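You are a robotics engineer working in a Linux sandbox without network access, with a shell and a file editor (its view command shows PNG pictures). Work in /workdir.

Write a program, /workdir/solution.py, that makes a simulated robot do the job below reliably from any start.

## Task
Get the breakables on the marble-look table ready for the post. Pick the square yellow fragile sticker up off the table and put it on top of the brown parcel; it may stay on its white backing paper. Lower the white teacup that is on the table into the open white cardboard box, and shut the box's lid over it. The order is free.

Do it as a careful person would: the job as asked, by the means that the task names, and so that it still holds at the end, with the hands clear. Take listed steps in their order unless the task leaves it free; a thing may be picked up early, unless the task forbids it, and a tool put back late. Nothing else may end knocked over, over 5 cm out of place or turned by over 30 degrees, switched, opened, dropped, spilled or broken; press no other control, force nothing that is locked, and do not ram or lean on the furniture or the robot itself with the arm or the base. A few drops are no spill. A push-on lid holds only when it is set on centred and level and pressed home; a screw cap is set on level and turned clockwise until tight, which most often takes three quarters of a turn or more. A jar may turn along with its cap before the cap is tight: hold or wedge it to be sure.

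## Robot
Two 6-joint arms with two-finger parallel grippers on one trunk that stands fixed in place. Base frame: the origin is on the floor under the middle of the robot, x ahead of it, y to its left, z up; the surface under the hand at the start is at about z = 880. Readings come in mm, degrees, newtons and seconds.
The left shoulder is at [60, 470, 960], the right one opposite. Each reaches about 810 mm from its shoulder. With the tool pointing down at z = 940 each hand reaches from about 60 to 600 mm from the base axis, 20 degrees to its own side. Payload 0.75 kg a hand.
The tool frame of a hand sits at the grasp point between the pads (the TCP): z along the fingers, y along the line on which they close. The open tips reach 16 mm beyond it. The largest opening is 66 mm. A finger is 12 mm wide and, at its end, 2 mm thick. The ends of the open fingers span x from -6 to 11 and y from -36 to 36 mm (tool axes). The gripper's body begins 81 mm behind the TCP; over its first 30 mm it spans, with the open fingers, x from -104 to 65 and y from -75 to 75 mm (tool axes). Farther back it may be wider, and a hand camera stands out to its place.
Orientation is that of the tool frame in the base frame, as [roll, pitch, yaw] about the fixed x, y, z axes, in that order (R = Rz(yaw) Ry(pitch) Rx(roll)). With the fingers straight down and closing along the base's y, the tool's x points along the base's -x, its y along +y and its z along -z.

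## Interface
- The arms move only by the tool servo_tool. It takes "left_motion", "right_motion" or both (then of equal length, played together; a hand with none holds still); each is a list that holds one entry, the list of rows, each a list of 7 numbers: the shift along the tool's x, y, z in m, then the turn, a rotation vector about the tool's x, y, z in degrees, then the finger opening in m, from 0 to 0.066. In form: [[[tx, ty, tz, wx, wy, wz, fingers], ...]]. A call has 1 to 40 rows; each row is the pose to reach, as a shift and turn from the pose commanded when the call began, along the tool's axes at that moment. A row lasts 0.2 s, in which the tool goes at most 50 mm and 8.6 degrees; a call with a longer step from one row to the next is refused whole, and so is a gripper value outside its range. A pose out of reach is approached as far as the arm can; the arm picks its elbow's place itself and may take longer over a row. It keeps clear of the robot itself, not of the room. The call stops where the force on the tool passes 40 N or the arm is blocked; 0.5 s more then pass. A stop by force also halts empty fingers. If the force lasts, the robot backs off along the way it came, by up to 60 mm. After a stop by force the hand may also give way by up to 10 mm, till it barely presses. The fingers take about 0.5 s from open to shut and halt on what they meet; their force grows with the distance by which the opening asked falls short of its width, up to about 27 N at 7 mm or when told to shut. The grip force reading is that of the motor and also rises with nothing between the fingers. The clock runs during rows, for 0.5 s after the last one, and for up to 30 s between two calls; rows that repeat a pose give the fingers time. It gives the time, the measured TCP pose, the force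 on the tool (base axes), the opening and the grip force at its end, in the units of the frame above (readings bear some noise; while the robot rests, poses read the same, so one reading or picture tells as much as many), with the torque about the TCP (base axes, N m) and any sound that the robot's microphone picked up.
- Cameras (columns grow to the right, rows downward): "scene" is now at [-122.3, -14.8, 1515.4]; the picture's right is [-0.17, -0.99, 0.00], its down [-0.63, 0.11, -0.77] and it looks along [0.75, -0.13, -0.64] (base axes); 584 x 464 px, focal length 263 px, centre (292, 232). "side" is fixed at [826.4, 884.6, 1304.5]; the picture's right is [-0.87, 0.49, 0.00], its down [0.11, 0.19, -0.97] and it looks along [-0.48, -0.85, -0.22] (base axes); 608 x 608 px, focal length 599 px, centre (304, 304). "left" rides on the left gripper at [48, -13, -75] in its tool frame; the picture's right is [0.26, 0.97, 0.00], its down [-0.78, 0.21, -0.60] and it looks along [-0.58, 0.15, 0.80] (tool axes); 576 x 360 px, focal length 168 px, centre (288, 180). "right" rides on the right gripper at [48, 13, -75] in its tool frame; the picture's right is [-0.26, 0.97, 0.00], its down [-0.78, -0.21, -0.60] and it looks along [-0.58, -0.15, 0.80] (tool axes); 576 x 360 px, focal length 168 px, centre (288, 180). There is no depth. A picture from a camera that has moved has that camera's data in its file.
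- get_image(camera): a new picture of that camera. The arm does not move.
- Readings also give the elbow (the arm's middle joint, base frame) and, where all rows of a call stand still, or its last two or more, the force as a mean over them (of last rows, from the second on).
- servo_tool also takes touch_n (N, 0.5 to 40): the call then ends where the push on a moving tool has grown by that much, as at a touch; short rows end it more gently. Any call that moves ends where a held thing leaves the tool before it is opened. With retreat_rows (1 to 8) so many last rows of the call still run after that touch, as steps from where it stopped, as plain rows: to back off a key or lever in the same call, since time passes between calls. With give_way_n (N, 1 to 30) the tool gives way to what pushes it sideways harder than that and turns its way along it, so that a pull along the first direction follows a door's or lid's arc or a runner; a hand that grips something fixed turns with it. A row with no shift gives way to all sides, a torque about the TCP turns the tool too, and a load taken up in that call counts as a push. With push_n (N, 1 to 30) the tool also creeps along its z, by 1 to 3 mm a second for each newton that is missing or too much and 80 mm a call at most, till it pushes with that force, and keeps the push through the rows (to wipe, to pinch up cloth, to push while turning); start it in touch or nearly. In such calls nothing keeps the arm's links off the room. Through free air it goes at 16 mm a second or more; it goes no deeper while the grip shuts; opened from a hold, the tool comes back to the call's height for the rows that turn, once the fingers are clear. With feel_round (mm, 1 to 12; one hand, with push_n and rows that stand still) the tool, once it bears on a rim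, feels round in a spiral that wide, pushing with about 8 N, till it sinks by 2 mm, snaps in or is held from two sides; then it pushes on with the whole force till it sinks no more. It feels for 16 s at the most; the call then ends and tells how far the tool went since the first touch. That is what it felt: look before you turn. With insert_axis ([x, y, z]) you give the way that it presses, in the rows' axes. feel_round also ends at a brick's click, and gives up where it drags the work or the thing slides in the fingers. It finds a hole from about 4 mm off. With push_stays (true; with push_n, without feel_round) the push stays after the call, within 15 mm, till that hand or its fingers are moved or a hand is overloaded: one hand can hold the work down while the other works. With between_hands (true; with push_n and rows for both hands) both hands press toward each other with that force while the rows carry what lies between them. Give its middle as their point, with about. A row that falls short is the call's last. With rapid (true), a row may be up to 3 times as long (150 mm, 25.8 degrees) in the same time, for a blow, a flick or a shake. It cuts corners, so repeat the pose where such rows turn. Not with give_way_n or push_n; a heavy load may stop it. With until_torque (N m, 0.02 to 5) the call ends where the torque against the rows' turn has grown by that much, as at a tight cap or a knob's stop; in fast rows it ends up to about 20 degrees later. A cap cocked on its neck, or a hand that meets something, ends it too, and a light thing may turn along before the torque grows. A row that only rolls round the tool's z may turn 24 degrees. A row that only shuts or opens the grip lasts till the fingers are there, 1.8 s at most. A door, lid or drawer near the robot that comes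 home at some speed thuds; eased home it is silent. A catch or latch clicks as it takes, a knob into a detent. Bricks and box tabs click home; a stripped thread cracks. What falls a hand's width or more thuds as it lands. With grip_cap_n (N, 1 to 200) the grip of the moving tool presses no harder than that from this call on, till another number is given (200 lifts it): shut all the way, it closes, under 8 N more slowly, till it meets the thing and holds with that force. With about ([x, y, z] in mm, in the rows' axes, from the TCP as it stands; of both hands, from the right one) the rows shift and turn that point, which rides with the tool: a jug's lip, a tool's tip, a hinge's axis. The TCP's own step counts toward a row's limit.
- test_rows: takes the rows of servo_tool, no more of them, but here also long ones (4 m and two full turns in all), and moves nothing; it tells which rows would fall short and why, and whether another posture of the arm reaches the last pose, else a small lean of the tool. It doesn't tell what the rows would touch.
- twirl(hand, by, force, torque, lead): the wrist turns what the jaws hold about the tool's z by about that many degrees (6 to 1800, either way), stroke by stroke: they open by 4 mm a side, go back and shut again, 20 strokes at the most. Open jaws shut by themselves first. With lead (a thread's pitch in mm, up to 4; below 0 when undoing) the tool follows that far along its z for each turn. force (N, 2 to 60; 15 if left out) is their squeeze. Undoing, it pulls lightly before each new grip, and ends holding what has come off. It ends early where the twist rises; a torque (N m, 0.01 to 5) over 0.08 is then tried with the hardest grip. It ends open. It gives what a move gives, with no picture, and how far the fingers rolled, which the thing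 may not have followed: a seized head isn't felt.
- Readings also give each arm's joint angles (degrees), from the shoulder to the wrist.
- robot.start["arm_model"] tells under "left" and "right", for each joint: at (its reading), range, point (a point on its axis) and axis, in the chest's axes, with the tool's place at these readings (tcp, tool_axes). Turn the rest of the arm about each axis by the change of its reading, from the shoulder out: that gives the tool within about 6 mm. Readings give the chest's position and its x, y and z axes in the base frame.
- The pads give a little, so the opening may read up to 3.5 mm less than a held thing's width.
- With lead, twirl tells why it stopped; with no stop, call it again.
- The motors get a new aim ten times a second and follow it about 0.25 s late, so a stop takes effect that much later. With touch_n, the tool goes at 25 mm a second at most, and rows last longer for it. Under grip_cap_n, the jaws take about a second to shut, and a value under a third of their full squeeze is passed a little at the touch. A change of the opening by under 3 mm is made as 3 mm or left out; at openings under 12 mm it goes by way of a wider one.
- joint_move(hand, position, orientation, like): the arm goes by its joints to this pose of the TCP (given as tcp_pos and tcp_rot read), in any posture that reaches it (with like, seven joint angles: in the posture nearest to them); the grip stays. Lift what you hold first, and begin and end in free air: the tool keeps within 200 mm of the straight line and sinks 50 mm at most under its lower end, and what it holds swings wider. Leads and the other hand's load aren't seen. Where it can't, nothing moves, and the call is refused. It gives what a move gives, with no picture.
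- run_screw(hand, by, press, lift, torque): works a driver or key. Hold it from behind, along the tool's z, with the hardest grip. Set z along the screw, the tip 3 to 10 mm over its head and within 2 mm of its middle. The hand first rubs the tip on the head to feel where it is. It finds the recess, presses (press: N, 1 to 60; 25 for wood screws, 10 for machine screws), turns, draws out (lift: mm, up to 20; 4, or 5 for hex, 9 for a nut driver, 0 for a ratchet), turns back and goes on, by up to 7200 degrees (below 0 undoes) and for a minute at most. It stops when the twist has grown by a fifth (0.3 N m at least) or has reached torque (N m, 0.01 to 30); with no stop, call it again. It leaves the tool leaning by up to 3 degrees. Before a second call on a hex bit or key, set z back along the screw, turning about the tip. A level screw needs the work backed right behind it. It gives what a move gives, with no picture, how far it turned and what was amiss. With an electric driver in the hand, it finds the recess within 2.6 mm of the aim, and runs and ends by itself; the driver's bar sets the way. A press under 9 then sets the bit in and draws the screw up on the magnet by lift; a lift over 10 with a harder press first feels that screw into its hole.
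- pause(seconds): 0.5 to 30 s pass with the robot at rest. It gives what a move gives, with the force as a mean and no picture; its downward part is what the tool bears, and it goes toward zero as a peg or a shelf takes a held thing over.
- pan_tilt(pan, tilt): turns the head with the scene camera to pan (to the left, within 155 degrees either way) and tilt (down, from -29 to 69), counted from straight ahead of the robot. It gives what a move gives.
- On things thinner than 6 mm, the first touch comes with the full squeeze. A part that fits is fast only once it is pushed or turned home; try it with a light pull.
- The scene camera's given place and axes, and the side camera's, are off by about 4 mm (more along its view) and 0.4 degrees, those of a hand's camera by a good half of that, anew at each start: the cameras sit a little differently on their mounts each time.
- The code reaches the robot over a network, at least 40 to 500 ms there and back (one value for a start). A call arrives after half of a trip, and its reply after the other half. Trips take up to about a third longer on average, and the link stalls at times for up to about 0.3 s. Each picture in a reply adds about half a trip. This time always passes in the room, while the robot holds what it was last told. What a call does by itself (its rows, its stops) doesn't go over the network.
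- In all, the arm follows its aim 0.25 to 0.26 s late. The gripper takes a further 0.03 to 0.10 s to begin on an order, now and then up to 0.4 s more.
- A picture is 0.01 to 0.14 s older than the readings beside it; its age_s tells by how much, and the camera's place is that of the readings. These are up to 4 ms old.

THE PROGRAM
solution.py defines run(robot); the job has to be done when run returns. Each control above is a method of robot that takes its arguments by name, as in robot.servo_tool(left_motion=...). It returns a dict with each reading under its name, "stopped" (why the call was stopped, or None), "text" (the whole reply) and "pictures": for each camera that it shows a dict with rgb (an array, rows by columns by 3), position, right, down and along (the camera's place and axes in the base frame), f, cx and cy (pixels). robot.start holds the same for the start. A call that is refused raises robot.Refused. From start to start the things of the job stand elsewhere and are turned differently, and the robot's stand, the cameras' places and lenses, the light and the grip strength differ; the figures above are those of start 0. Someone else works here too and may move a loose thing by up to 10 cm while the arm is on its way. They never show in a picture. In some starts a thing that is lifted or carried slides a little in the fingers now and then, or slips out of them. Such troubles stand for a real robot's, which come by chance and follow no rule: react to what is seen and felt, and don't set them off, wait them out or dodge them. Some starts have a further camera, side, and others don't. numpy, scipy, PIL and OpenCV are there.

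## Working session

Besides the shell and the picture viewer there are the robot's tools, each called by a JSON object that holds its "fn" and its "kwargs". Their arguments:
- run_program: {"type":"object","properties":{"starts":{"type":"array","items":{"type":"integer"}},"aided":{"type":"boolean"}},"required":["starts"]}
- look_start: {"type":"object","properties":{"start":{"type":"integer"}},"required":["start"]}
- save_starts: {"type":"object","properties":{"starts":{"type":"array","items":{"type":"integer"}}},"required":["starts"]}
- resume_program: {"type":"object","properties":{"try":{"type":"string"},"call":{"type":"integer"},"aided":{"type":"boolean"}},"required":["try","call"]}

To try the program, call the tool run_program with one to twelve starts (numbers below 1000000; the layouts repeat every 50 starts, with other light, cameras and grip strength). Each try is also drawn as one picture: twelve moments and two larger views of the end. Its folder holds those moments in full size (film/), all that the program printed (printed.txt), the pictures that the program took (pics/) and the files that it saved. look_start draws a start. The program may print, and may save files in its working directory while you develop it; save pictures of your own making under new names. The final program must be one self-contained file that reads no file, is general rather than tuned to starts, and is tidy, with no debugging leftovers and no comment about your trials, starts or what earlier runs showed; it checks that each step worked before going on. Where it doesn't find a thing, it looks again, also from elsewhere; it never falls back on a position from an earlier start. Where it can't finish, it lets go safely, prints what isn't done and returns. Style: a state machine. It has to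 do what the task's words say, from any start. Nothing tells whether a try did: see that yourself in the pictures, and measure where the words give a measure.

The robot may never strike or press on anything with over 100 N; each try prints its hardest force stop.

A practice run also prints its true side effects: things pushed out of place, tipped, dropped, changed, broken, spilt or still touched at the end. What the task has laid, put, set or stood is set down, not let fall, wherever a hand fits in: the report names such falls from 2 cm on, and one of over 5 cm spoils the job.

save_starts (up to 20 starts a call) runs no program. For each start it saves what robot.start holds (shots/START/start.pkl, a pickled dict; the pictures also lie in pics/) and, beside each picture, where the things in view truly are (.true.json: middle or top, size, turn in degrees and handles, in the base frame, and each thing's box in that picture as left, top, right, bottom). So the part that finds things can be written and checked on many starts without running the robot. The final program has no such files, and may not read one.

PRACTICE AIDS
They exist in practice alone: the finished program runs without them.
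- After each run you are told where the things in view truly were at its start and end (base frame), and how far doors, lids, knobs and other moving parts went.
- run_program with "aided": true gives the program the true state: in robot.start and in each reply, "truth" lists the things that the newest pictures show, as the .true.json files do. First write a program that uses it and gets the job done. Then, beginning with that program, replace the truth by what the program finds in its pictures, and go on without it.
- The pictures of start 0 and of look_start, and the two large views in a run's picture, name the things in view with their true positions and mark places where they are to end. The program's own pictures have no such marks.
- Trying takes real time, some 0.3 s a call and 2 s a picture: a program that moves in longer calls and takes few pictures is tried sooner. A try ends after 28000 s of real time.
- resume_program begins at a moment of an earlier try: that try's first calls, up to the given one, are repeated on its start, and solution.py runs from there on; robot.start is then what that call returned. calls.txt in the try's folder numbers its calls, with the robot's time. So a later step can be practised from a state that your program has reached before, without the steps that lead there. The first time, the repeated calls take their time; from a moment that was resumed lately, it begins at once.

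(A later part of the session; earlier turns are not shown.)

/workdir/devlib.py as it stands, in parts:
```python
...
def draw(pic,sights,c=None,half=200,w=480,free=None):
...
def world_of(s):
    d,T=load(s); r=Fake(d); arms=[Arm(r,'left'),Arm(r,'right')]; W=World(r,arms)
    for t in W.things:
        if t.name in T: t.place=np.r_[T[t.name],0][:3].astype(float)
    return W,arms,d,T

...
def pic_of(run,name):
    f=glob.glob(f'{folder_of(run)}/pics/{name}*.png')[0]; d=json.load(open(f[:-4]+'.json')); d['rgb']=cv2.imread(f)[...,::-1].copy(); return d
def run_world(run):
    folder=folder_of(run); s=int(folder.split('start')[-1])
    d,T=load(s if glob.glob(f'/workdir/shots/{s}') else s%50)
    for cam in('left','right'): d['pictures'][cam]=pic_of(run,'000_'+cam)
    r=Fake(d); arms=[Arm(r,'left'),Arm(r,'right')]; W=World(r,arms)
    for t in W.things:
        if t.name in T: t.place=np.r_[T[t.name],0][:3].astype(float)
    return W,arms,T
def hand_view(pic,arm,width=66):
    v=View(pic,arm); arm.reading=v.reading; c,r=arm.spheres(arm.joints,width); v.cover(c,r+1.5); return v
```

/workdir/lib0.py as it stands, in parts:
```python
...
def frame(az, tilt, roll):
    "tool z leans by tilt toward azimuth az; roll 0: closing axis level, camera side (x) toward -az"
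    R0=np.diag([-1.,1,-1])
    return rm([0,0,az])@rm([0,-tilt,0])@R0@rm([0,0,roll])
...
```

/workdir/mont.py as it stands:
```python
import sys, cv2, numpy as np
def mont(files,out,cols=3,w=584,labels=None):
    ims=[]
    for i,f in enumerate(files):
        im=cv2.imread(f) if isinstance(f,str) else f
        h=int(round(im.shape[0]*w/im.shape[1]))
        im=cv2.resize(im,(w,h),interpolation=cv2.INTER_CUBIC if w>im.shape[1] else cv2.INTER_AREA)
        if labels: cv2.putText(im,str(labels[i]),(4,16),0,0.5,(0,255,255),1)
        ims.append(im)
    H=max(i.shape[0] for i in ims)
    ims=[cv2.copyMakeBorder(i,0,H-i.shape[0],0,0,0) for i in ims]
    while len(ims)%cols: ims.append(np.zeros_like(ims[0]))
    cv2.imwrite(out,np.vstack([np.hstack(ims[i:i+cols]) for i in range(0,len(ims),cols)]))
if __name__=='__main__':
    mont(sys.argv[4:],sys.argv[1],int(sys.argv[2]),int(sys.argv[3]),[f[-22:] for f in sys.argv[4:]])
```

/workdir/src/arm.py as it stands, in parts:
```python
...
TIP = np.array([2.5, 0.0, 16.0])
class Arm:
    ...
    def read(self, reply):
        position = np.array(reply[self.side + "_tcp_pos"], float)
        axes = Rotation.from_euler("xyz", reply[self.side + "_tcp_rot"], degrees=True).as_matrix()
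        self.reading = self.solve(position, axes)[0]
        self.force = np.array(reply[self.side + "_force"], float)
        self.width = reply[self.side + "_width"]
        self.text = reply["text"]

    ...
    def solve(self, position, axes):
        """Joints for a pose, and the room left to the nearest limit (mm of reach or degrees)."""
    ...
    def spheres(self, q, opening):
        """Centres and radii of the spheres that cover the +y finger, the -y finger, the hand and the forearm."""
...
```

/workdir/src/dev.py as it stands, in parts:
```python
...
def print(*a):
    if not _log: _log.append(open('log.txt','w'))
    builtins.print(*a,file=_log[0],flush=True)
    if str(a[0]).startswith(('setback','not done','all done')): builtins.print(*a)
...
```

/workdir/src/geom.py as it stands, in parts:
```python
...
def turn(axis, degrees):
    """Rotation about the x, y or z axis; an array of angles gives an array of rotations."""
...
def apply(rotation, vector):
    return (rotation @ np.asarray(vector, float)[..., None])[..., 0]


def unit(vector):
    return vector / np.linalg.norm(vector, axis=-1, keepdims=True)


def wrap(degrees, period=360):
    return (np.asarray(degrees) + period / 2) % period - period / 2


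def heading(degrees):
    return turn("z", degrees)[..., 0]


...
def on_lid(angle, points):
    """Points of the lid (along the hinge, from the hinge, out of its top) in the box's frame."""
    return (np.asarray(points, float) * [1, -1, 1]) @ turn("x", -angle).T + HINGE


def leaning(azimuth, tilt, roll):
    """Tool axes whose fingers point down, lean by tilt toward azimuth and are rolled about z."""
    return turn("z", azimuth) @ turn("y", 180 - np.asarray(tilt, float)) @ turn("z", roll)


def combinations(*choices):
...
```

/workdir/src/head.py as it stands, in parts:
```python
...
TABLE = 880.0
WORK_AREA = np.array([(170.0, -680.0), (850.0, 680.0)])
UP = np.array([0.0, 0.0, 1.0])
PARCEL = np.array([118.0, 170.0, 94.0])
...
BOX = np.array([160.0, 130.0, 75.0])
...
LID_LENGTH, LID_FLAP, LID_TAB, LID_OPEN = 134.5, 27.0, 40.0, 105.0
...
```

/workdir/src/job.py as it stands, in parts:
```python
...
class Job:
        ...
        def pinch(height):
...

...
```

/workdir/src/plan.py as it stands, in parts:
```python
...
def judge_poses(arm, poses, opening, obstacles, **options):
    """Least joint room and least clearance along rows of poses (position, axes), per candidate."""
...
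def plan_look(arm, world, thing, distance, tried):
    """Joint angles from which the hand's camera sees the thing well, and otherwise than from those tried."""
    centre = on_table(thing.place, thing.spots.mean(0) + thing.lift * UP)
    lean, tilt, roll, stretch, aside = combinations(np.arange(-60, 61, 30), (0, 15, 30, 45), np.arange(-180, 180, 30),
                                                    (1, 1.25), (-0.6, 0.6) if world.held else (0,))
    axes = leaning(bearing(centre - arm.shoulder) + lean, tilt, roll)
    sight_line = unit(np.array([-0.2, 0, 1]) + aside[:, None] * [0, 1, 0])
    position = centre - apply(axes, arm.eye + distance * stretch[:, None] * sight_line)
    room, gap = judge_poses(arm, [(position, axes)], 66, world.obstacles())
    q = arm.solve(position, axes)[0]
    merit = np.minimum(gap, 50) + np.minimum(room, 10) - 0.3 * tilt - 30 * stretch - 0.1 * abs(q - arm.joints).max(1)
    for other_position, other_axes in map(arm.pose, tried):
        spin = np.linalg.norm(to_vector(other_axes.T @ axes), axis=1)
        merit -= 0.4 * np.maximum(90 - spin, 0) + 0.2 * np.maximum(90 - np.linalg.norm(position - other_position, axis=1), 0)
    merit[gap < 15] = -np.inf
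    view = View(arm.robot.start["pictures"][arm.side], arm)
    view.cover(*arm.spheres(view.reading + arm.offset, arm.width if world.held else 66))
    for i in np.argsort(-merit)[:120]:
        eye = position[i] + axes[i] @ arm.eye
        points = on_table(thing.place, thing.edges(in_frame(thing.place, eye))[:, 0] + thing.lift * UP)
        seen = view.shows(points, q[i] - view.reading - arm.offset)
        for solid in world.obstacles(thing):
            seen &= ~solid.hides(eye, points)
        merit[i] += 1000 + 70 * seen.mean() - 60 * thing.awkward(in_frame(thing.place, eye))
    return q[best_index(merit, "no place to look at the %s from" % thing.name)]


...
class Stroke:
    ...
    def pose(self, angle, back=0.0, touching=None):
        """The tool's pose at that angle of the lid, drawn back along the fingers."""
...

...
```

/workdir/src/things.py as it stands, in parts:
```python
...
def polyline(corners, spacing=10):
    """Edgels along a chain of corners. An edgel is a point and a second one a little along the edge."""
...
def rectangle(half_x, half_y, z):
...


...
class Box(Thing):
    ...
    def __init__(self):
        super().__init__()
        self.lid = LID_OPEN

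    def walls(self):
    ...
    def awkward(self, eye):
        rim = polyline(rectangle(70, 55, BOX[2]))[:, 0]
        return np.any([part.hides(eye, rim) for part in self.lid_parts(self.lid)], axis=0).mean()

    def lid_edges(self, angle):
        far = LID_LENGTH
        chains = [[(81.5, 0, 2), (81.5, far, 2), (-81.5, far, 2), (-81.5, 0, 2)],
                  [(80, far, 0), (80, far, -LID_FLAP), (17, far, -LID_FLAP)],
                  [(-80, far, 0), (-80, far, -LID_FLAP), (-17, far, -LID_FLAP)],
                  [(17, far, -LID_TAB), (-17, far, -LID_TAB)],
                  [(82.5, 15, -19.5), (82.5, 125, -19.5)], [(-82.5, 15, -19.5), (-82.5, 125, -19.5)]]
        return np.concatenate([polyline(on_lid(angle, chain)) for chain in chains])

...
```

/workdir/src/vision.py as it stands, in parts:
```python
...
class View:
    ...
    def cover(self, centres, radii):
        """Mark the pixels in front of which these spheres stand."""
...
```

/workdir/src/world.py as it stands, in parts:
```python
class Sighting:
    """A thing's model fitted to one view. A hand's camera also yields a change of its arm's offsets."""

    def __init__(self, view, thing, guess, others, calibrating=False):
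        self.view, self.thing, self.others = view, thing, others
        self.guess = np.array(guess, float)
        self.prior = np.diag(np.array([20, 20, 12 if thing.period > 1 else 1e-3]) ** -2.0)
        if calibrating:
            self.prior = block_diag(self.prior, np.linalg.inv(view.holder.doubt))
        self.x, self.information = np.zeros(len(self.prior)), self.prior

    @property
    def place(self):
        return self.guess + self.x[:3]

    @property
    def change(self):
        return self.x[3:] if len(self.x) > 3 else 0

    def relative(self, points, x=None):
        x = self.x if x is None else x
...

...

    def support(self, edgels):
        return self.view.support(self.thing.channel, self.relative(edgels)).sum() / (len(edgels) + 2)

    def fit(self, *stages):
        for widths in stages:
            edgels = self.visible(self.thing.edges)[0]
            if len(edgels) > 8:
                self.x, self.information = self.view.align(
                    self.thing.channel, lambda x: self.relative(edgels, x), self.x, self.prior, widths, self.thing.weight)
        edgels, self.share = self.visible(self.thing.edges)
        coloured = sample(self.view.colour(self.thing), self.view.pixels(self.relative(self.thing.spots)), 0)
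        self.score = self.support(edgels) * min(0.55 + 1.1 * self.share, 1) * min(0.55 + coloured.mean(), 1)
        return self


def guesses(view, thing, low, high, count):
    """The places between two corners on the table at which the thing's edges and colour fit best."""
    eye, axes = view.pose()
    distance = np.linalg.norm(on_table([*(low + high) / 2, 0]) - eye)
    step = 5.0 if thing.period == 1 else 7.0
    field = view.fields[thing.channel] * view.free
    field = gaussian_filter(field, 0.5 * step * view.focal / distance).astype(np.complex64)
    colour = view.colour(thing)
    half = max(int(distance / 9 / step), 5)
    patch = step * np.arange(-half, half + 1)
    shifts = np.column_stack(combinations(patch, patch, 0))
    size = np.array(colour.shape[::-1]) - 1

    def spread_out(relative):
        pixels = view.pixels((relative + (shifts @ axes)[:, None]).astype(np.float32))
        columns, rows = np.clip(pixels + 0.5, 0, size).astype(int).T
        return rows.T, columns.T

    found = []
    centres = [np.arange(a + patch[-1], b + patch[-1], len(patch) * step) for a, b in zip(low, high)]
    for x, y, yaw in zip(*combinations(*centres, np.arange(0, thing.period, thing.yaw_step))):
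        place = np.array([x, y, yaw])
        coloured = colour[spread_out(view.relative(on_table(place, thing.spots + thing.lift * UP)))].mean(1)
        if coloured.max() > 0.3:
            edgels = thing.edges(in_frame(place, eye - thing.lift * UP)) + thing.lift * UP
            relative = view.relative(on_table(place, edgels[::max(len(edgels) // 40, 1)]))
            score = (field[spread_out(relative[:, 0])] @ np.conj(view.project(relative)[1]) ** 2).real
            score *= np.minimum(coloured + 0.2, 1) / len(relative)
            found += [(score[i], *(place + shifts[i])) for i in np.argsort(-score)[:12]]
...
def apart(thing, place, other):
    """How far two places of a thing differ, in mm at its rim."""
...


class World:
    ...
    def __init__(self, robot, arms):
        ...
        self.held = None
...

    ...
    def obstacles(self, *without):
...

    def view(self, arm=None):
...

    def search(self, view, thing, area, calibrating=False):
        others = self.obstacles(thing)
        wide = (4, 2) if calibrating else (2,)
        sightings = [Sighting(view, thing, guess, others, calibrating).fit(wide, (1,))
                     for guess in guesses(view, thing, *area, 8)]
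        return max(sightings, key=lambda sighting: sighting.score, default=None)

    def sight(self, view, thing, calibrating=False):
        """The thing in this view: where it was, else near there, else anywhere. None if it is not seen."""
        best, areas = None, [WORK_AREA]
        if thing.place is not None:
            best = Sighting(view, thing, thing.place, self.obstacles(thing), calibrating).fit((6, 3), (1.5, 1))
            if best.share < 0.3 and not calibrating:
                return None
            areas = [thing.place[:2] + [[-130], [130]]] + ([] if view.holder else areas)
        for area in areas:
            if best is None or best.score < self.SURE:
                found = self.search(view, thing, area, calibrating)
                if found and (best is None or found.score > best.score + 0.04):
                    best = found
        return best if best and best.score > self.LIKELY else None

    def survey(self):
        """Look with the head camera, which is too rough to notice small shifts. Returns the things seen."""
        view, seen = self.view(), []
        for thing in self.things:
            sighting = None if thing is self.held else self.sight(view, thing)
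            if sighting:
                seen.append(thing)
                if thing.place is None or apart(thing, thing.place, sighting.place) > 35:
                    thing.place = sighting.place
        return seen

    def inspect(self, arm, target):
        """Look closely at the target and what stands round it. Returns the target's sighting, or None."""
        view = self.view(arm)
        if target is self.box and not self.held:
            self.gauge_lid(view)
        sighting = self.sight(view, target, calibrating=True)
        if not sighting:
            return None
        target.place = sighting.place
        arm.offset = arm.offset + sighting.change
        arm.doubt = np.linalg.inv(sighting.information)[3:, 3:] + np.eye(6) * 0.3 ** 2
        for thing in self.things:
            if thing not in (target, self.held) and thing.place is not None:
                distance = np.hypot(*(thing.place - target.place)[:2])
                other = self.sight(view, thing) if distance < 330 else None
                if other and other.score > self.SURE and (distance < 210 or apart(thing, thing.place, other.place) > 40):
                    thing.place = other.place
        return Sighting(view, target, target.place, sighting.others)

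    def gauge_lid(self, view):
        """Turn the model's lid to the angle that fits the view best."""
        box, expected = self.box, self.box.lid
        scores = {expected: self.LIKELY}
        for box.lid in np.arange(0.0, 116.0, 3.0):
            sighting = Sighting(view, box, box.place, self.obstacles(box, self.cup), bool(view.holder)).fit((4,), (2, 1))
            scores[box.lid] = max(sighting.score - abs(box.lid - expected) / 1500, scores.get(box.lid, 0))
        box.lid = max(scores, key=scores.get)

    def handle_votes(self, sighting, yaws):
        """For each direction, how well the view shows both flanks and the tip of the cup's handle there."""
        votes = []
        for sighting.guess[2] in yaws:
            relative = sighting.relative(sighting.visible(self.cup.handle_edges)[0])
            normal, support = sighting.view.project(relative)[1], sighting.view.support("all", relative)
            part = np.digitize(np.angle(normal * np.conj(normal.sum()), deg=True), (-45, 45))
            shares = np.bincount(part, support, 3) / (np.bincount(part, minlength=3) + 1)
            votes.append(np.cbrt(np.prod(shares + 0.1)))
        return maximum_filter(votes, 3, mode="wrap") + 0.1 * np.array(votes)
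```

```bash
cd /workdir && python3 - <<'E'
s=open('src/world.py').read()
old=s[s.index('    def __init__(self, view, thing, guess, others, calibrating=False):'):s.index('    @property\n    def place(self):')]
new='''    def __init__(self, view, thing, guess, others, calibrating=False):
        self.view, self.thing, self.others = view, thing, others
        self.prior = np.diag(np.array([12, 12, 8 if thing.period > 1 else 1e-3]) ** -2.0)
        if calibrating:
            self.prior = block_diag(self.prior, np.linalg.inv(view.holder.doubt))
        self.x, self.information = np.zeros(len(self.prior)), self.prior
        self.moved = thing.place is None or apart(thing, thing.place, guess) > 45
        self.guess = np.array(guess if self.moved else thing.place, float)
        self.x[:3] = *(guess - self.guess)[:2], wrap(guess[2] - self.guess[2], thing.period)

'''
s=s.replace(old,new)
s=s.replace('''        self.score = self.support(edgels) * min(0.55 + 1.1 * self.share, 1) * min(0.55 + coloured.mean(), 1)
        return self
''','''        support = self.view.support(self.thing.channel, self.relative(edgels))
        surprise = 0.008 * self.x @ self.prior @ self.x
        self.score = support.sum() / (len(support) + 2) * min(0.55 + 1.1 * self.share, 1) * min(0.55 + coloured.mean(), 1)
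        self.score -= surprise
        self.gain = (support - 0.45 - surprise).sum()
        return self
''')
s=s.replace('''    def support(self, edgels):
        return self.view.support(self.thing.channel, self.relative(edgels)).sum() / (len(edgels) + 2)

''','')
old=s[s.index('    def search(self, view, thing, area, calibrating=False):'):s.index('    def survey(self):')]
new='''    def sight(self, view, thing, calibrating=False):
        """The thing in this view: where it was, else near there, else anywhere. None if it is not seen."""
        others, sightings, areas = self.obstacles(thing), [], [WORK_AREA]
        if thing.place is not None:
            sightings.append(Sighting(view, thing, thing.place, others, calibrating).fit((6, 3), (1.5, 1)))
            if sightings[0].share < 0.3 and not calibrating:
                return None
            areas = [thing.place[:2] + [[-reach], [reach]] for reach in (30, 130)] + ([] if view.holder else areas)
        for area in areas:
            if not sightings or sightings[0].score < (0.88 if calibrating and area is areas[0] else self.SURE):
                sightings += [Sighting(view, thing, guess, others, calibrating).fit((4, 2) if calibrating else (2,), (1,))
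                              for guess in guesses(view, thing, *area, 8)]
                sightings.sort(key=lambda sighting: 0.04 * sighting.moved - sighting.score)
        return sightings[0] if sightings and sightings[0].score > self.LIKELY else None

'''
s=s.replace(old,new)
s=s.replace('''        if target is self.box and not self.held:
            self.gauge_lid(view)
        sighting = self.sight(view, target, calibrating=True)
        if not sighting:
            return None
        target.place = sighting.place
        arm.offset = arm.offset + sighting.change
        arm.doubt = np.linalg.inv(sighting.information)[3:, 3:] + np.eye(6) * 0.3 ** 2
''','''        if target is self.box and self.box.touched:
            self.gauge_lid(view)
        sighting = self.sight(view, target, calibrating=True)
        if not sighting or (sighting.share < 0.5 and not sighting.moved):
            return sighting
        target.place = sighting.place
        arm.offset = arm.offset + sighting.change
        arm.doubt = np.linalg.inv(sighting.information)[3:, 3:] + np.eye(6) * 0.4 ** 2
''')
old=s[s.index('        box, expected = self.box, self.box.lid'):s.index('    def handle_votes')]
new='''        box, expected, gains = self.box, self.box.lid, {}
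        for box.lid in np.arange(0.0, 116.0, 3.0):
            sighting = Sighting(view, box, box.place, self.obstacles(box, self.cup), bool(view.holder))
            gains[box.lid] = sighting.fit((4,), (2, 1)).gain - abs(box.lid - expected) / 20
        box.lid = max(gains, key=gains.get)

'''
s=s.replace(old,new)
open('src/world.py','w').write(s)
s=open('src/things.py').read()
s=s.replace('''        self.lid = LID_OPEN
''','''        self.lid, self.touched = LID_OPEN, False
''')
open('src/things.py','w').write(s)
E
cat > t20.py <<'E'
from devlib import *
import re
def gauge(W,v,expected):
    box=W.box; g={}
    for box.lid in np.arange(0.0,116,3):
        s=Sighting(v,box,box.place,W.obstacles(box,W.cup),True).fit((4,),(2,1)); g[box.lid]=s.gain
    b=max(g,key=g.get); print('   gauge',b,'%.0f'%g[b],'shut %.0f open %.0f'%(g[0],g[105]),'other %.0f'%max(v for k,v in g.items() if abs(k-b)>12)); box.lid=expected
rng=np.random.default_rng(0)
for run,k in [(f'015_start{st}',1) for st in (0,1,2,3,4,5,7,8,11,15,24,26)]+[(f'018_start{st}',1) for st in (9,11,24,39)]:
    fs=sorted(glob.glob(f'runs/{run}/pics/*_right.png'))
    W,(L,R),T=run_world(run); v=hand_view(pic_of(run,fs[k].split('/')[-1][:-4]),R); o=[]
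    t0=time.time()
    for trial in range(3):
        W.box.place=T['box']+rng.normal(size=3)*[9,6,1.5]*(trial>0)
        b=W.sight(v,W.box,True); o.append(f"{b.score:.2f} {np.r_[(b.place-T['box'])[:2],wrap(b.place[2]-T['box'][2])]} {b.change}" if b else 'NONE')
    print(run,*o,'%.1f'%(time.time()-t0),sep=' | '); gauge(W,v,105)
E
OMP_NUM_THREADS=1 python3 t20.py | sed -E 's/ +/ /g'
```

```text
015_start0 | 0.94 [0.9 1.1 3. ] [-0. -0.1 -0. 0.7 0.1 0.5] | 0.94 [1.1 0.3 2.8] [-0.1 -0.1 -0. 0.6 0.1 0.6] | 0.94 [3.2 2.5 3.2] [ 0. 0.1 -0.2 0.7 -0.2 0.2] | 0.0
 gauge 105.0 35 shut 20 open 35 other 20
015_start1 | 0.92 [ 2.4 -3. 1. ] [ 0.1 -0. -0.1 -0.3 -0.1 0.1] | 0.88 [-1.2 -0. 1.3] [ 0.4 -0.2 0.2 0.1 -0.3 0.3] | 0.91 [ 1.5 -3.3 1. ] [ 0.2 -0.1 0. -0.3 -0. 0.2] | 0.2
 gauge 102.0 31 shut 16 open 26 other 17
015_start2 | 0.89 [ 4.5 14.2 1.6] [-0.4 0.1 0.1 4.9 -0.7 1.6] | 0.86 [7.9 6.1 1.7] [-0.3 0.2 -0.2 3.5 -1.2 1.5] | 0.87 [ 6.8 13.4 1.3] [-0.4 0.2 -0. 4.8 -1. 1.9] | 0.6
 gauge 102.0 32 shut 18 open 15 other 26
015_start3 | 0.89 [ 4.7 -0.9 1.9] [ 0.1 0.2 0.3 -1.5 -0.7 -0.3] | 0.89 [ 2.5 -1.1 2. ] [ 0.1 -0. 0.5 -1.4 -0.5 -0.4] | 0.89 [ 5.5 -0.8 1.9] [ 0.1 0.3 0.2 -1.5 -0.7 -0.4] | 0.1
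 gauge 102.0 59 shut 31 open 56 other 31
015_start4 | 0.91 [-2.5 5.3 -2. ] [-0.2 -0.1 -0.1 2.5 0.2 0.1] | 0.90 [ 5.1 -6. -1.4] [-0.1 0.3 0. 0.2 -0.3 -0.7] | 0.91 [ 0.6 4.5 -1.6] [-0.1 0.1 -0.2 2.1 -0.1 -0.5] | 0.4
 gauge 108.0 29 shut 20 open 15 other 20
015_start5 | 0.90 [ 6.7 -2.3 1.2] [ 0.2 -0. 0. -1.5 -0.2 -0.5] | 0.88 [15.3 4.2 0.6] [ 0.1 0.5 -0.1 -1.8 -1.9 -0.1] | 0.89 [ 2.8 -2.8 1.7] [ 0.4 -0.2 0.1 -1.3 0.2 -0.8] | 0.1
 gauge 105.0 52 shut 8 open 52 other 27
015_start7 | 0.91 [-8. -3.4 -1.4] [-0. -0. 0.2 -0.9 2.1 -1.6] | 0.91 [-5.4 -5.4 -1.8] [-0.2 0. 0.2 -1.2 1.9 -1.4] | 0.91 [-9.4 -4.6 -1.5] [-0.1 -0.2 0.3 -0.8 2.3 -1.6] | 0.0
 gauge 3.0 18 shut 14 open 7 other 9
015_start8 | 0.87 [-11.2 6.7 0.3] [-0.4 -0.4 -0.1 3.4 1.8 -0.8] | 0.84 [-8.4 10. 1.4] [-0.4 -0.3 -0.3 3.6 1.3 -1.9] | 0.88 [-14.4 6.3 -0.3] [-0.1 -0.5 0.1 3.4 2.2 -0. ] | 0.6
 gauge 27.0 9 shut -12 open -16 other 8
015_start11 | 0.93 [ 2.1 -0.4 0.5] [ 0. -0. 0. -0.8 -0.2 -0.3] | 0.93 [ 0.4 -0.6 0.6] [-0. -0.2 0.2 -0.8 -0.1 -0.4] | 0.92 [1.2 3.5 1.2] [ 0.3 0. -0.1 -0.6 -0.2 -0.7] | 0.0
 gauge 102.0 54 shut 15 open 54 other 26
015_start15 | 0.93 [-0.6 -5.2 -0.6] [ 0.1 0.2 0.3 -2.2 0.7 1.1] | 0.92 [-6. -3.8 0.4] [ 0.3 0.1 0.5 -2.1 1.3 0.5] | 0.92 [ 4.2 -6.9 -1.5] [-0.1 0.2 0.2 -2.3 0.3 1.6] | 0.2
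 gauge 114.0 4 shut 4 open 1 other 4
015_start24 | 0.87 [-4.5 -3.9 2.6] [-0.1 -0.1 -0.1 -0. 0.4 1.1] | 0.88 [-7.6 -2.9 3.2] [ 0.1 -0.1 -0.1 0.2 0.6 0.7] | 0.87 [-3.2 -4.6 2.4] [-0.1 -0.1 -0.1 -0.1 0.3 1.2] | 0.6
 gauge 105.0 37 shut 21 open 37 other 23
015_start26 | 0.88 [-2.1 12.4 0. ] [-0.4 0.2 0.2 2.6 0. 0.4] | 0.87 [-2.5 10.5 0.1] [-0.4 0.1 0.3 2.5 0.2 0.2] | 0.87 [-4.9 11.4 0.8] [-0.3 0. 0.4 2.6 0.4 -0.3] | 0.4
 gauge 114.0 20 shut 7 open 3 other 18
018_start9 | 0.87 [4.5 7.5 5. ] [-0.2 0. -0.1 2.6 -1.3 -0.1] | 0.86 [4.5 7. 4.9] [-0.2 0.1 -0.1 2.5 -1.3 -0.1] | 0.87 [6. 5.8 4.8] [-0.3 0.1 -0.2 2.4 -1.4 -0.1] | 0.6
 gauge 102.0 45 shut 25 open 42 other 31
018_start11 | 0.93 [ 2.2 -2.3 1.4] [ 0.1 0. 0.1 -1.4 -0.5 -1. ] | 0.93 [ 3.5 -0.7 1.6] [ 0.1 0.2 -0.1 -1.3 -0.7 -1.1] | 0.92 [-1.3 -1.6 1.3] [ 0.1 -0.3 0.3 -1.2 -0.2 -1. ] | 0.1
 gauge 93.0 54 shut 24 open 35 other 34
018_start24 | 0.87 [-3.8 -2.7 2.8] [-0.1 -0. -0.2 -0. -0. 0.9] | 0.87 [-7.2 -2.7 3.5] [-0. -0.2 0. 0.2 0.2 0.2] | 0.86 [-3.3 -1.8 2.6] [ 0. 0.1 -0.3 -0.1 -0.1 1.2] | 0.6
 gauge 105.0 48 shut 22 open 48 other 22
018_start39 | 0.87 [ 4.2 -4.1 1.5] [ 0.1 0.1 -0.2 -1.5 -2. -1.1] | 0.85 [0.1 0.6 2.9] [ 0.4 -0.2 0.1 -1. -1.8 -2. ] | 0.87 [ 4.4 -3.6 1.6] [ 0.2 0.1 -0.3 -1.5 -2. -1.1] | 0.6
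 gauge 108.0 47 shut 11 open 27 other 12
```

```bash
cd /workdir && python3 - <<'E'
s=open('src/world.py').read()
old=s[s.index('        box, expected, gains = self.box, self.box.lid, {}'):s.index('    def handle_votes')]
new='''        box, expected, rough, gains = self.box, self.box.lid, [], {}
        for box.lid in np.arange(0, 106, 15):
            rough.append(self.sight(view, box, calibrating=bool(view.holder)))
        best = max(filter(None, rough), key=lambda sighting: sighting.gain, default=None)
        start = best and best.x
        for box.lid in np.arange(0.0, 116.0, 3.0) if best else ():
            best.x = start
            gains[box.lid] = best.fit((3,), (1.5, 1)).gain - abs(box.lid - expected) / 20
        box.lid = max(gains, key=gains.get, default=expected)

'''
s=s.replace(old,new)
open('src/world.py','w').write(s)
E
cat > t20.py <<'E'
from devlib import *
rng=np.random.default_rng(0)
for run,k in [(f'015_start{st}',1) for st in (0,1,2,3,4,5,7,8,11,15,24,26)]+[(f'018_start{st}',1) for st in (9,11,24,39)]+[('018_start39',-1),('017_start39',-1),('018_start39',-2)]:
    fs=sorted(glob.glob(f'runs/{run}/pics/*_right.png'))
    W,(L,R),T=run_world(run); v=hand_view(pic_of(run,fs[k].split('/')[-1][:-4]),R); o=[]
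    t0=time.time()
    for exp in (0,50,105):
        W.box.lid=exp; W.gauge_lid(v); o.append(W.box.lid)
    print(run,k,o,'%.1f'%(time.time()-t0))
E
OMP_NUM_THREADS=1 python3 t20.py | sed -E 's/np.float64//g'
```

```text
015_start0 1 [(105.0), (105.0), (105.0)] 22.8
015_start1 1 [(102.0), (102.0), (105.0)] 19.6
015_start2 1 [(108.0), (108.0), (108.0)] 17.0
015_start3 1 [(102.0), (102.0), (102.0)] 28.3
015_start4 1 [(105.0), (105.0), (105.0)] 24.1
015_start5 1 [(102.0), (102.0), (102.0)] 27.2
015_start7 1 [(108.0), (108.0), (108.0)] 22.9
015_start8 1 [(105.0), (105.0), (105.0)] 31.8
015_start11 1 [(102.0), (102.0), (102.0)] 21.4
015_start15 1 [(111.0), (111.0), (111.0)] 28.6
015_start24 1 [(105.0), (105.0), (105.0)] 28.5
015_start26 1 [(111.0), (111.0), (111.0)] 23.5
018_start9 1 [(102.0), (102.0), (102.0)] 20.8
018_start11 1 [(108.0), (108.0), (108.0)] 21.4
018_start24 1 [(105.0), (105.0), (105.0)] 34.5
018_start39 1 [(105.0), (105.0), (105.0)] 22.7
018_start39 -1 [(0.0), (0.0), (114.0)] 30.3
017_start39 -1 [(105.0), (105.0), (105.0)] 29.8
018_start39 -2 [(105.0), (105.0), (105.0)] 39.9
```

```bash
cd /workdir && cat > t21.py <<'E'
from devlib import *
run='018_start39'; fs=sorted(glob.glob(f'runs/{run}/pics/*_right.png'))
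W,(L,R),T=run_world(run); pic=pic_of(run,fs[-1].split('/')[-1][:-4]); v=hand_view(pic,R); ims=[]
for lid in (0,6,15,105,114):
    W.box.lid=lid; s=W.sight(v,W.box,True)
    if s: print(lid,s.place,'%.2f %.2f %.1f'%(s.score,s.share,s.gain),s.change); ims.append(draw(pic,[s],half=190,w=400))
    else: print(lid,None)
cv2.imwrite('o.png',np.hstack(ims))
E
OMP_NUM_THREADS=1 python3 t21.py
```

```text
0 [ 559.9 -314.7  100.3] 0.93 1.00 22.2 [ 0.3 -0.3 -0.5 -1.6 -0.6 -0.6]
6 [ 570.3 -315.7   99.8] 0.86 1.00 18.9 [ 0.4 -0.2 -0.6 -3.3 -2.1  1.5]
15 [ 553.6 -310.1   98.9] 0.79 0.81 13.2 [ 0.1  0.7 -0.4 -0.9 -3.4  1.6]
105 [ 554.6 -313.6  100.9] 0.65 0.67 16.5 [ 0.2  0.6  0.3 -1.2 -0.4 -1. ]
114 [ 556.5 -312.4  100.4] 0.71 0.64 19.8 [ 0.2  0.5  0.2 -1.1 -0.7 -0.5]
```

View /workdir/o.png

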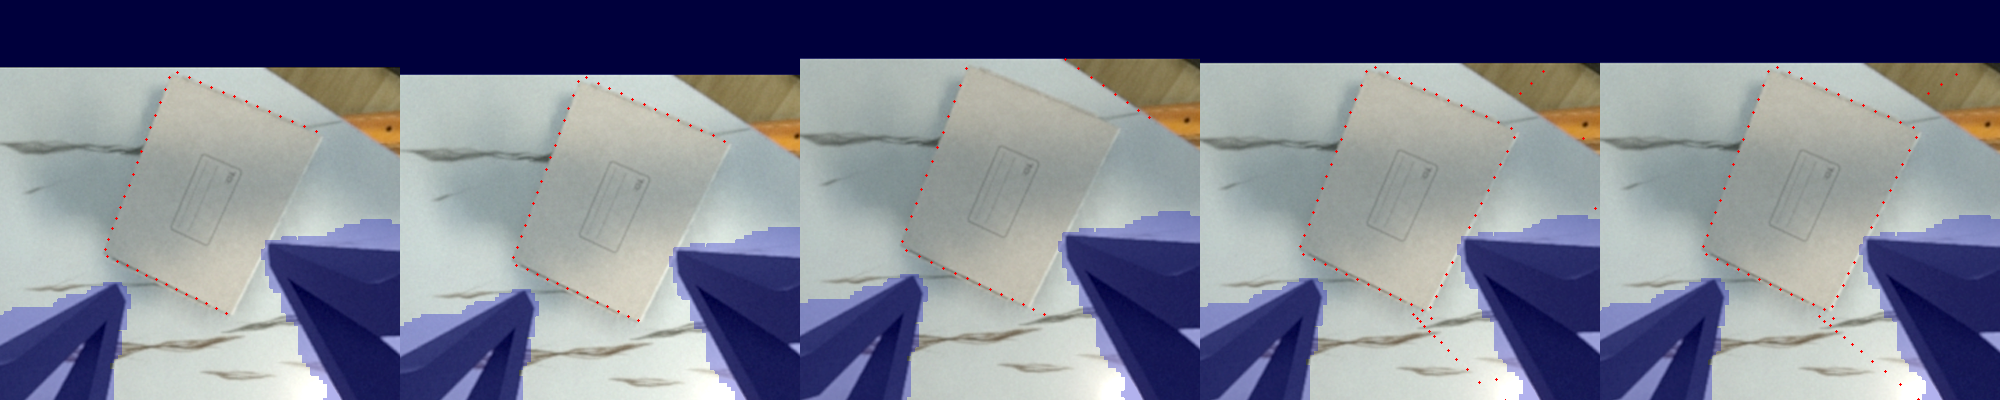

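```bash
cd /workdir && python3 - <<'E'
s=open('src/world.py').read()
s=s.replace('''def guesses(view, thing, low, high, count):
    """The places between two corners on the table at which the thing's edges and colour fit best."""
    eye, axes = view.pose()
''','''def guesses(view, thing, reach, count=8):
    """The places at which the thing's edges and colour fit best: within reach of its last one, or anywhere."""
    (low, high), yaws = WORK_AREA, np.arange(0, thing.period, thing.yaw_step)
    if reach:
        low, high = thing.place[:2] - reach, thing.place[:2] + reach
        yaws = yaws[abs(wrap(yaws - thing.place[2], thing.period)) < 30]
    eye, axes = view.pose()
''')
s=s.replace("combinations(*centres, np.arange(0, thing.period, thing.yaw_step))","combinations(*centres, yaws)")
old=s[s.index("        others, sightings, areas = self.obstacles(thing), [], [WORK_AREA]"):s.index("    def survey(self):")]
new='''        others, sightings, searches = self.obstacles(thing), [], [(None, self.SURE)]
        if thing.place is not None:
            sightings.append(Sighting(view, thing, thing.place, others, calibrating).fit((6, 3), (1.5, 1)))
            if sightings[0].share < 0.3 and not calibrating:
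                return None
            searches = [(30, 0.88)] * calibrating + [(130, self.SURE)] + searches * (not view.holder)
        for reach, enough in searches:
            if not sightings or sightings[0].score < enough:
                sightings += [Sighting(view, thing, guess, others, calibrating).fit((4, 2) if calibrating else (2,), (1,))
                              for guess in guesses(view, thing, reach)]
                sightings.sort(key=lambda sighting: 0.04 * sighting.moved - sighting.score)
        return sightings[0] if sightings and sightings[0].score > self.LIKELY else None

'''
s=s.replace(old,new)
open('src/world.py','w').write(s)
s=open('src/things.py').read()
s=s.replace('''        rim = polyline(rectangle(70, 55, BOX[2]))[:, 0]
''','''        if self.lid < 45:
            return np.clip(4 * unit(eye - BOX * UP)[2] - 3, 0, 1)
        rim = polyline(rectangle(70, 55, BOX[2]))[:, 0]
''')
s=s.replace('''        return np.concatenate([polyline(on_lid(angle, chain)) for chain in chains])''','''        fold = [[(81.5, 0, 2), (-81.5, 0, 2)]] if angle < 45 else []
        return np.concatenate([polyline(on_lid(angle, chain)) for chain in chains + fold])''')
open('src/things.py','w').write(s)
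s=open('src/plan.py').read()
s=s.replace('''    view.cover(*arm.spheres(view.reading + arm.offset, arm.width if world.held else 66))
''','''    view.cover(*arm.spheres(view.reading + arm.offset, arm.width if world.held else 66))
    view.free = cv2.erode(view.free, np.ones((25, 25)), borderValue=0)
''')
open('src/plan.py','w').write(s)
E
OMP_NUM_THREADS=1 python3 t20.py | sed -E 's/np.float64//g'; grep -n "guesses\|\.search" t*.py | head
```

```text
015_start0 1 [(105.0), (105.0), (105.0)] 8.3
015_start1 1 [(0.0), (102.0), (105.0)] 8.6
015_start2 1 [(108.0), (108.0), (108.0)] 7.4
015_start3 1 [(102.0), (102.0), (102.0)] 11.0
015_start4 1 [(105.0), (105.0), (105.0)] 8.5
015_start5 1 [(102.0), (102.0), (102.0)] 10.3
015_start7 1 [(0.0), (108.0), (108.0)] 9.3
015_start8 1 [(105.0), (105.0), (105.0)] 11.9
015_start11 1 [(102.0), (102.0), (102.0)] 9.5
015_start15 1 [(111.0), (111.0), (111.0)] 8.5
015_start24 1 [(105.0), (105.0), (105.0)] 9.1
015_start26 1 [(9.0), (111.0), (111.0)] 8.4
018_start9 1 [(102.0), (102.0), (102.0)] 9.1
018_start11 1 [(108.0), (108.0), (108.0)] 8.2
018_start24 1 [(105.0), (105.0), (105.0)] 11.1
018_start39 1 [(105.0), (105.0), (105.0)] 8.0
018_start39 -1 [(0.0), (0.0), (0.0)] 8.6
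017_start39 -1 [(105.0), (105.0), (105.0)] 8.6
018_start39 -2 [(105.0), (105.0), (105.0)] 11.3
t8.py:11:    G=guesses(v,th,np.array([190,-650.]),np.array([850,650.]),8)
t8b.py:11:    G=guesses(v,th,np.array([190,-650.]),np.array([850,650.]),8)
t9.py:36:        G=guesses(v,th,pl[:2]-40,pl[:2]+40,3)
```

```bash
cd /workdir
cat >> src/plan.py <<'E'



class Pinch:
    """A pinch of a raised corner of the sticker, one finger under it; its members may hold many candidates."""

    OPENING, BITE, RUN_UP, HOVER, CARRY = 34.0, 53.0, 36.0, 55.0, 140.0

    def __init__(self, corner, skew, tilt, roll):
        self.corner, self.skew, self.tilt, self.roll = corner, skew, tilt, roll

    def pick(self, index):
        return Pinch(self.corner[index], self.skew[index], self.tilt[index], self.roll[index])

    def pose(self, place, height, back=0.0, opening=0.0, tilt=None):
        """The tool's pose with the lower fingertip at that height, drawn back from its spot on the sheet."""
        x, y, yaw = np.moveaxis(place, -1, 0)
        azimuth = yaw + self.corner + 180 + self.skew
        axes = leaning(azimuth, self.tilt if tilt is None else tilt, self.roll)
        tip = np.stack([x, y, 0 * x + TABLE + height], -1) + self.BITE * heading(yaw + self.corner) - back * heading(azimuth)
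        return tip - apply(axes, TIP) + axes[..., 1] * np.sign(self.roll)[..., None] * opening / 2, axes

    def load(self):
        """Spheres that cover the hanging sheet, in the tool's frame."""
        inward = turn("y", 90 * np.sign(self.roll) * 0 + self.skew * np.sign(self.roll)) @ UP
        return np.array([(*TIP + along * inward, radius) for along, radius in ((25, 25), (60, 55), (100, 30))])


def judge_pinches(arm, world, place):
    """All pinches of the sticker at that place, and their merits."""
    pinches = Pinch(*combinations((0, 180), np.arange(-45, 46, 15), (45, 37, 30), (90, -90)))
    poses = [pinches.pose(place, height, back, Pinch.OPENING)
             for height, back in ((2, 0), (2, Pinch.RUN_UP), (Pinch.HOVER, Pinch.RUN_UP))]
    room, gap = judge_poses(arm, poses + [pinches.pose(place, 70)], Pinch.OPENING, world.obstacles(), floor=TABLE - 12)
    merit = np.minimum(gap, 25) + 0.6 * np.minimum(room, 10) - 0.15 * abs(pinches.skew) + 0.5 * (pinches.tilt - 45)
    return pinches, np.where(gap > 10, merit, -np.inf)


def plan_laying(arm, world, pinch):
    """The best place for the pinched sticker on the middle of the parcel, the tool's tilt there, and their merit."""
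    parcel, top = world.parcel, PARCEL[2]
    spin, tilt = combinations(np.arange(0, 360, 15), (45, 35))
    places = parcel.place + np.outer(spin, UP)
    poses = [pinch.pose(places, top + height, back, opening, lean) for height, back, opening, lean in (
        (Pinch.CARRY, -30, 0, tilt), (3, 0, 0, tilt), (3, 0, 25, tilt / 2), (3, 0, 25, 0 * tilt - 5), (3, 41, 66, 0 * tilt - 5),
        (45, 41, 66, 0 * tilt))]
    room, gap = judge_poses(arm, poses, 66, world.obstacles(parcel, world.sticker))
    swing = abs(np.diff([arm.solve(*pose)[0] for pose in poses], axis=0)).max((0, 2))
    merit = 0.3 * np.minimum(gap, 30) + np.minimum(room, 10) - 0.15 * abs(wrap(spin - 45, 90)) + 0.2 * tilt - 0.05 * swing
    merit = np.where(gap > 10, merit, -np.inf)
    return places[merit.argmax()], tilt[merit.argmax()], merit.max()
E
cat > t22.py <<'E'
from devlib import *
for s in range(40):
    W,arms,d,T=world_of(s); o=[]
    for arm in arms:
        P,m=judge_pinches(arm,W,W.sticker.place)
        if np.isfinite(m.max()):
            i=m.argmax(); p=P.pick(i); pl,tilt,ml=plan_laying(arm,W,p)
            o.append(f"{arm.side} m {m[i]:.0f} corner {wrap(p.corner+W.sticker.place[2]):.0f} skew {p.skew} tilt {p.tilt} roll {p.roll} n {np.isfinite(m).sum()} lay {ml:.0f} spin {wrap(pl[2]-W.parcel.place[2]):.0f} tilt {tilt}")
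    print(s,W.sticker.place[:2],W.parcel.place,*o)
E
OMP_NUM_THREADS=1 python3 t22.py | sed -E 's/ +/ /g; s/\. / /g'
```

```text
0 [550 20.] [368 88 -82.]
1 [500 20.] [367 208 2.] left m 3 corner 137 skew 45 tilt 30 roll 90 n 1 lay 26 spin 135 tilt 45 right m 24 corner -43 skew -45 tilt 45 roll 90 n 1 lay -inf spin 0 tilt 45
2 [500 -30.] [ 446 -169 -73.] left m 29 corner 137 skew 15 tilt 45 roll 90 n 35 lay -inf spin 0 tilt 45 right m 26 corner 137 skew 30 tilt 45 roll -90 n 5 lay 26 spin -135 tilt 45
3 [550 170.] [390 202 96.]
4 [550 20.] [ 389 98 -159.]
5 [500 220.] [ 305 327 -137.]
6 [550 20.] [ 408 -30 -159.] left m 23 corner 137 skew -45 tilt 45 roll -90 n 4 lay -inf spin 0 tilt 45
7 [500 70.] [450 275 85.] left m 26 corner 137 skew 30 tilt 45 roll 90 n 9 lay 25 spin 45 tilt 35
8 [500 20.] [295 150 179.] left m 26 corner 137 skew -30 tilt 45 roll -90 n 7 lay 26 spin -45 tilt 45
9 [500 -30.] [ 424 135 -125.]
10 [500 20.] [335 83 171.]
11 [500 20.] [303 19 92.] left m 16 corner 137 skew -45 tilt 45 roll -90 n 3 lay 26 spin 45 tilt 45 right m 24 corner -43 skew -45 tilt 45 roll 90 n 1 lay 20 spin -15 tilt 35
12 [500 120.] [ 392 313 -110.] left m 24 corner 137 skew 45 tilt 45 roll 90 n 6 lay 26 spin -135 tilt 45
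13 [500 70.] [283 135 73.] left m 18 corner 137 skew -45 tilt 45 roll -90 n 3 lay 26 spin 45 tilt 45
14 [500 -30.] [ 319 -136 105.] left m 29 corner 137 skew 15 tilt 45 roll -90 n 29 lay -inf spin 0 tilt 45 right m 24 corner -43 skew -45 tilt 45 roll 90 n 7 lay 27 spin 45 tilt 45
15 [500 220.] [341 202 -40.] left m 13 corner 137 skew -45 tilt 45 roll -90 n 1 lay 27 spin 135 tilt 45
16 [500 -30.] [294 -62 121.] left m 26 corner 137 skew -30 tilt 45 roll -90 n 14 lay 16 spin -30 tilt 45
17 [550 70.] [ 329 28 -144.] left m 29 corner 137 skew -15 tilt 45 roll -90 n 23 lay 27 spin -135 tilt 45
18 [550 20.] [326 14 11.] left m 29 corner 137 skew -15 tilt 45 roll -90 n 15 lay 26 spin 135 tilt 45
19 [500 120.] [306 161 31.] left m 25 corner 137 skew -30 tilt 45 roll -90 n 9 lay 27 spin 45 tilt 45
20 [550 70.] [404 -76 108.] left m 29 corner 137 skew -15 tilt 45 roll -90 n 31 lay -inf spin 0 tilt 45
21 [500 120.] [275 102 -86.] left m 28 corner 137 skew -15 tilt 45 roll -90 n 11 lay 25 spin -135 tilt 45
22 [500 20.] [348 -39 -11.] left m 24 corner 137 skew -45 tilt 45 roll -90 n 9 lay 17 spin 120 tilt 45
23 [550 -30.] [ 427 -176 -67.] left m 29 corner 137 skew -15 tilt 45 roll -90 n 36 lay -inf spin 0 tilt 45 right m 24 corner 137 skew 45 tilt 45 roll -90 n 2 lay 26 spin -135 tilt 45
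24 [500 220.] [324 371 18.]
25 [500 120.] [284 103 36.] left m 28 corner 137 skew -15 tilt 45 roll -90 n 14 lay 27 spin 45 tilt 45
26 [500 70.] [360 236 -10.]
27 [500 20.] [332 27 -88.]
28 [500 20.] [332 178 179.] left m 2 corner 137 skew -45 tilt 30 roll -90 n 1 lay 26 spin -45 tilt 45 right m 24 corner -43 skew -45 tilt 45 roll 90 n 1 lay -inf spin 0 tilt 45
29 [500 220.] [299 170 81.] left m 29 corner 137 skew -15 tilt 45 roll -90 n 13 lay 26 spin 45 tilt 45
30 [500 120.] [351 27 169.] left m 28 corner 137 skew -15 tilt 45 roll -90 n 14 lay 26 spin -45 tilt 45
31 [500 -30.] [298 -55 80.] left m 26 corner 137 skew -30 tilt 45 roll -90 n 11 lay 18 spin 15 tilt 45 right m 24 corner -43 skew -45 tilt 45 roll 90 n 5 lay 26 spin 45 tilt 45
32 [500 20.] [256 72 11.] left m 27 corner 137 skew 0 tilt 37 roll -90 n 16 lay 27 spin 45 tilt 45
33 [500 20.] [317 100 63.]
34 [500 20.] [297 38 64.] left m 24 corner 137 skew -45 tilt 45 roll -90 n 4 lay 27 spin 45 tilt 45 right m 24 corner -43 skew -45 tilt 45 roll 90 n 1 lay 23 spin 30 tilt 45
35 [500 20.] [292 -76 150.] left m 27 corner 137 skew 0 tilt 37 roll -90 n 26 lay -inf spin 0 tilt 45
36 [500 -30.] [325 136 34.] right m 24 corner -43 skew -45 tilt 45 roll 90 n 5 lay -inf spin 0 tilt 45
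37 [500 -30.] [289 -94 10.] left m 27 corner 137 skew 0 tilt 37 roll -90 n 20 lay -inf spin 0 tilt 45
38 [500 120.] [ 288 170 -177.] left m 26 corner 137 skew -30 tilt 45 roll -90 n 9 lay 26 spin -45 tilt 45
39 [550 70.] [337 55 61.] left m 29 corner 137 skew -15 tilt 45 roll -90 n 14 lay 26 spin 45 tilt 45
```

```bash
cd /workdir && python3 - <<'E'
import json,glob
f=sorted(glob.glob('shots/20/pics/*scene.true.json'))[0]
T=json.load(open(f)); T=T if isinstance(T,list) else T.get('truth',T)
for t in T:
    if any(k in t['name'] for k in('sticker','back','paper')): print(t)
print([t['name'] for t in T])
E
grep -h TRUTH runs/009*/log.txt runs/010*/log.txt | cut -c1-170 | tail -22
```

```text
  TRUTH [[600.0, 118.0, 884.0], [502.0, 112.0, 891.0], [506.0, 14.0, 886.0], [604.0, 21.0, 897.0]] 1.0
  TRUTH [[577.0, 140.0, 884.0], [479.0, 133.0, 891.0], [483.0, 35.0, 886.0], [581.0, 42.0, 897.0]] 1.0
  TRUTH [[564.0, 152.0, 896.0], [474.0, 138.0, 936.0], [471.0, 46.0, 899.0], [568.0, 54.0, 881.0]] 0.95
  TRUTH [[586.0, 131.0, 909.0], [496.0, 117.0, 947.0], [493.0, 25.0, 911.0], [590.0, 34.0, 889.0]] 0.94
  TRUTH [[573.0, 150.0, 892.0], [482.0, 133.0, 927.0], [487.0, 39.0, 899.0], [584.0, 53.0, 882.0]] 0.99
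  TRUTH [[549.0, 166.0, 886.0], [462.0, 146.0, 922.0], [461.0, 56.0, 889.0], [559.0, 68.0, 885.0]] 1.0
  TRUTH [[559.0, 161.0, 885.0], [463.0, 145.0, 891.0], [474.0, 49.0, 890.0], [571.0, 65.0, 905.0]] 1.0
  TRUTH [[561.0, 161.0, 887.0], [465.0, 142.0, 889.0], [478.0, 47.0, 891.0], [573.0, 65.0, 910.0]] 1.0
  TRUTH [[564.0, 158.0, 887.0], [468.0, 140.0, 889.0], [481.0, 44.0, 891.0], [577.0, 63.0, 910.0]] 1.0
  TRUTH [[566.0, 156.0, 887.0], [470.0, 138.0, 889.0], [483.0, 43.0, 891.0], [579.0, 61.0, 909.0]] 1.0
  TRUTH [[567.0, 155.0, 888.0], [472.0, 137.0, 889.0], [485.0, 41.0, 890.0], [581.0, 59.0, 907.0]] 1.0
  TRUTH [[568.0, 154.0, 888.0], [473.0, 136.0, 889.0], [485.0, 40.0, 892.0], [580.0, 60.0, 914.0]] 1.0
  TRUTH [[560.0, 161.0, 885.0], [466.0, 141.0, 900.0], [478.0, 47.0, 884.0], [575.0, 64.0, 893.0]] 1.0Traceback (most recent call last):
  File "<stdin>", line 5, in <module>
  File "<stdin>", line 5, in <genexpr>
TypeError: string indices must be integers, not 'str'
```

```bash
cd /workdir && python3 - <<'E'
import json,glob
f=sorted(glob.glob('shots/20/pics/*scene.true.json'))[0]
T=json.load(open(f)); print(T.keys())
for k,v in T.items():
    if isinstance(v,list):
        for t in v:
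            if any(k in t['name'] for k in('sticker','back','paper')): print(t)
        print([t['name'] for t in v])
    else: print(k,str(v)[:600])
E
```

```text
dict_keys(['time_s', 'things'])
time_s 0.0
{'name': 'fragile sticker', 'centre': [550.0, 70.0, 883.0], 'corners': [[601.0, 23.0, 893.0], [598.0, 121.0, 884.0], [500.0, 116.0, 895.0], [502.0, 19.0, 884.0]], 'top_z': 895.0, 'own_corners': [[598.0, 121.0, 884.0], [500.0, 116.0, 895.0], [502.0, 19.0, 884.0], [601.0, 23.0, 893.0]], 'lies_open': 1.0, 'box': [200, 200, 232, 224]}
['fragile sticker', 'small parcel', 'teacup', 'white mailer box', 'white mailer box lid', 'mailer box']
```

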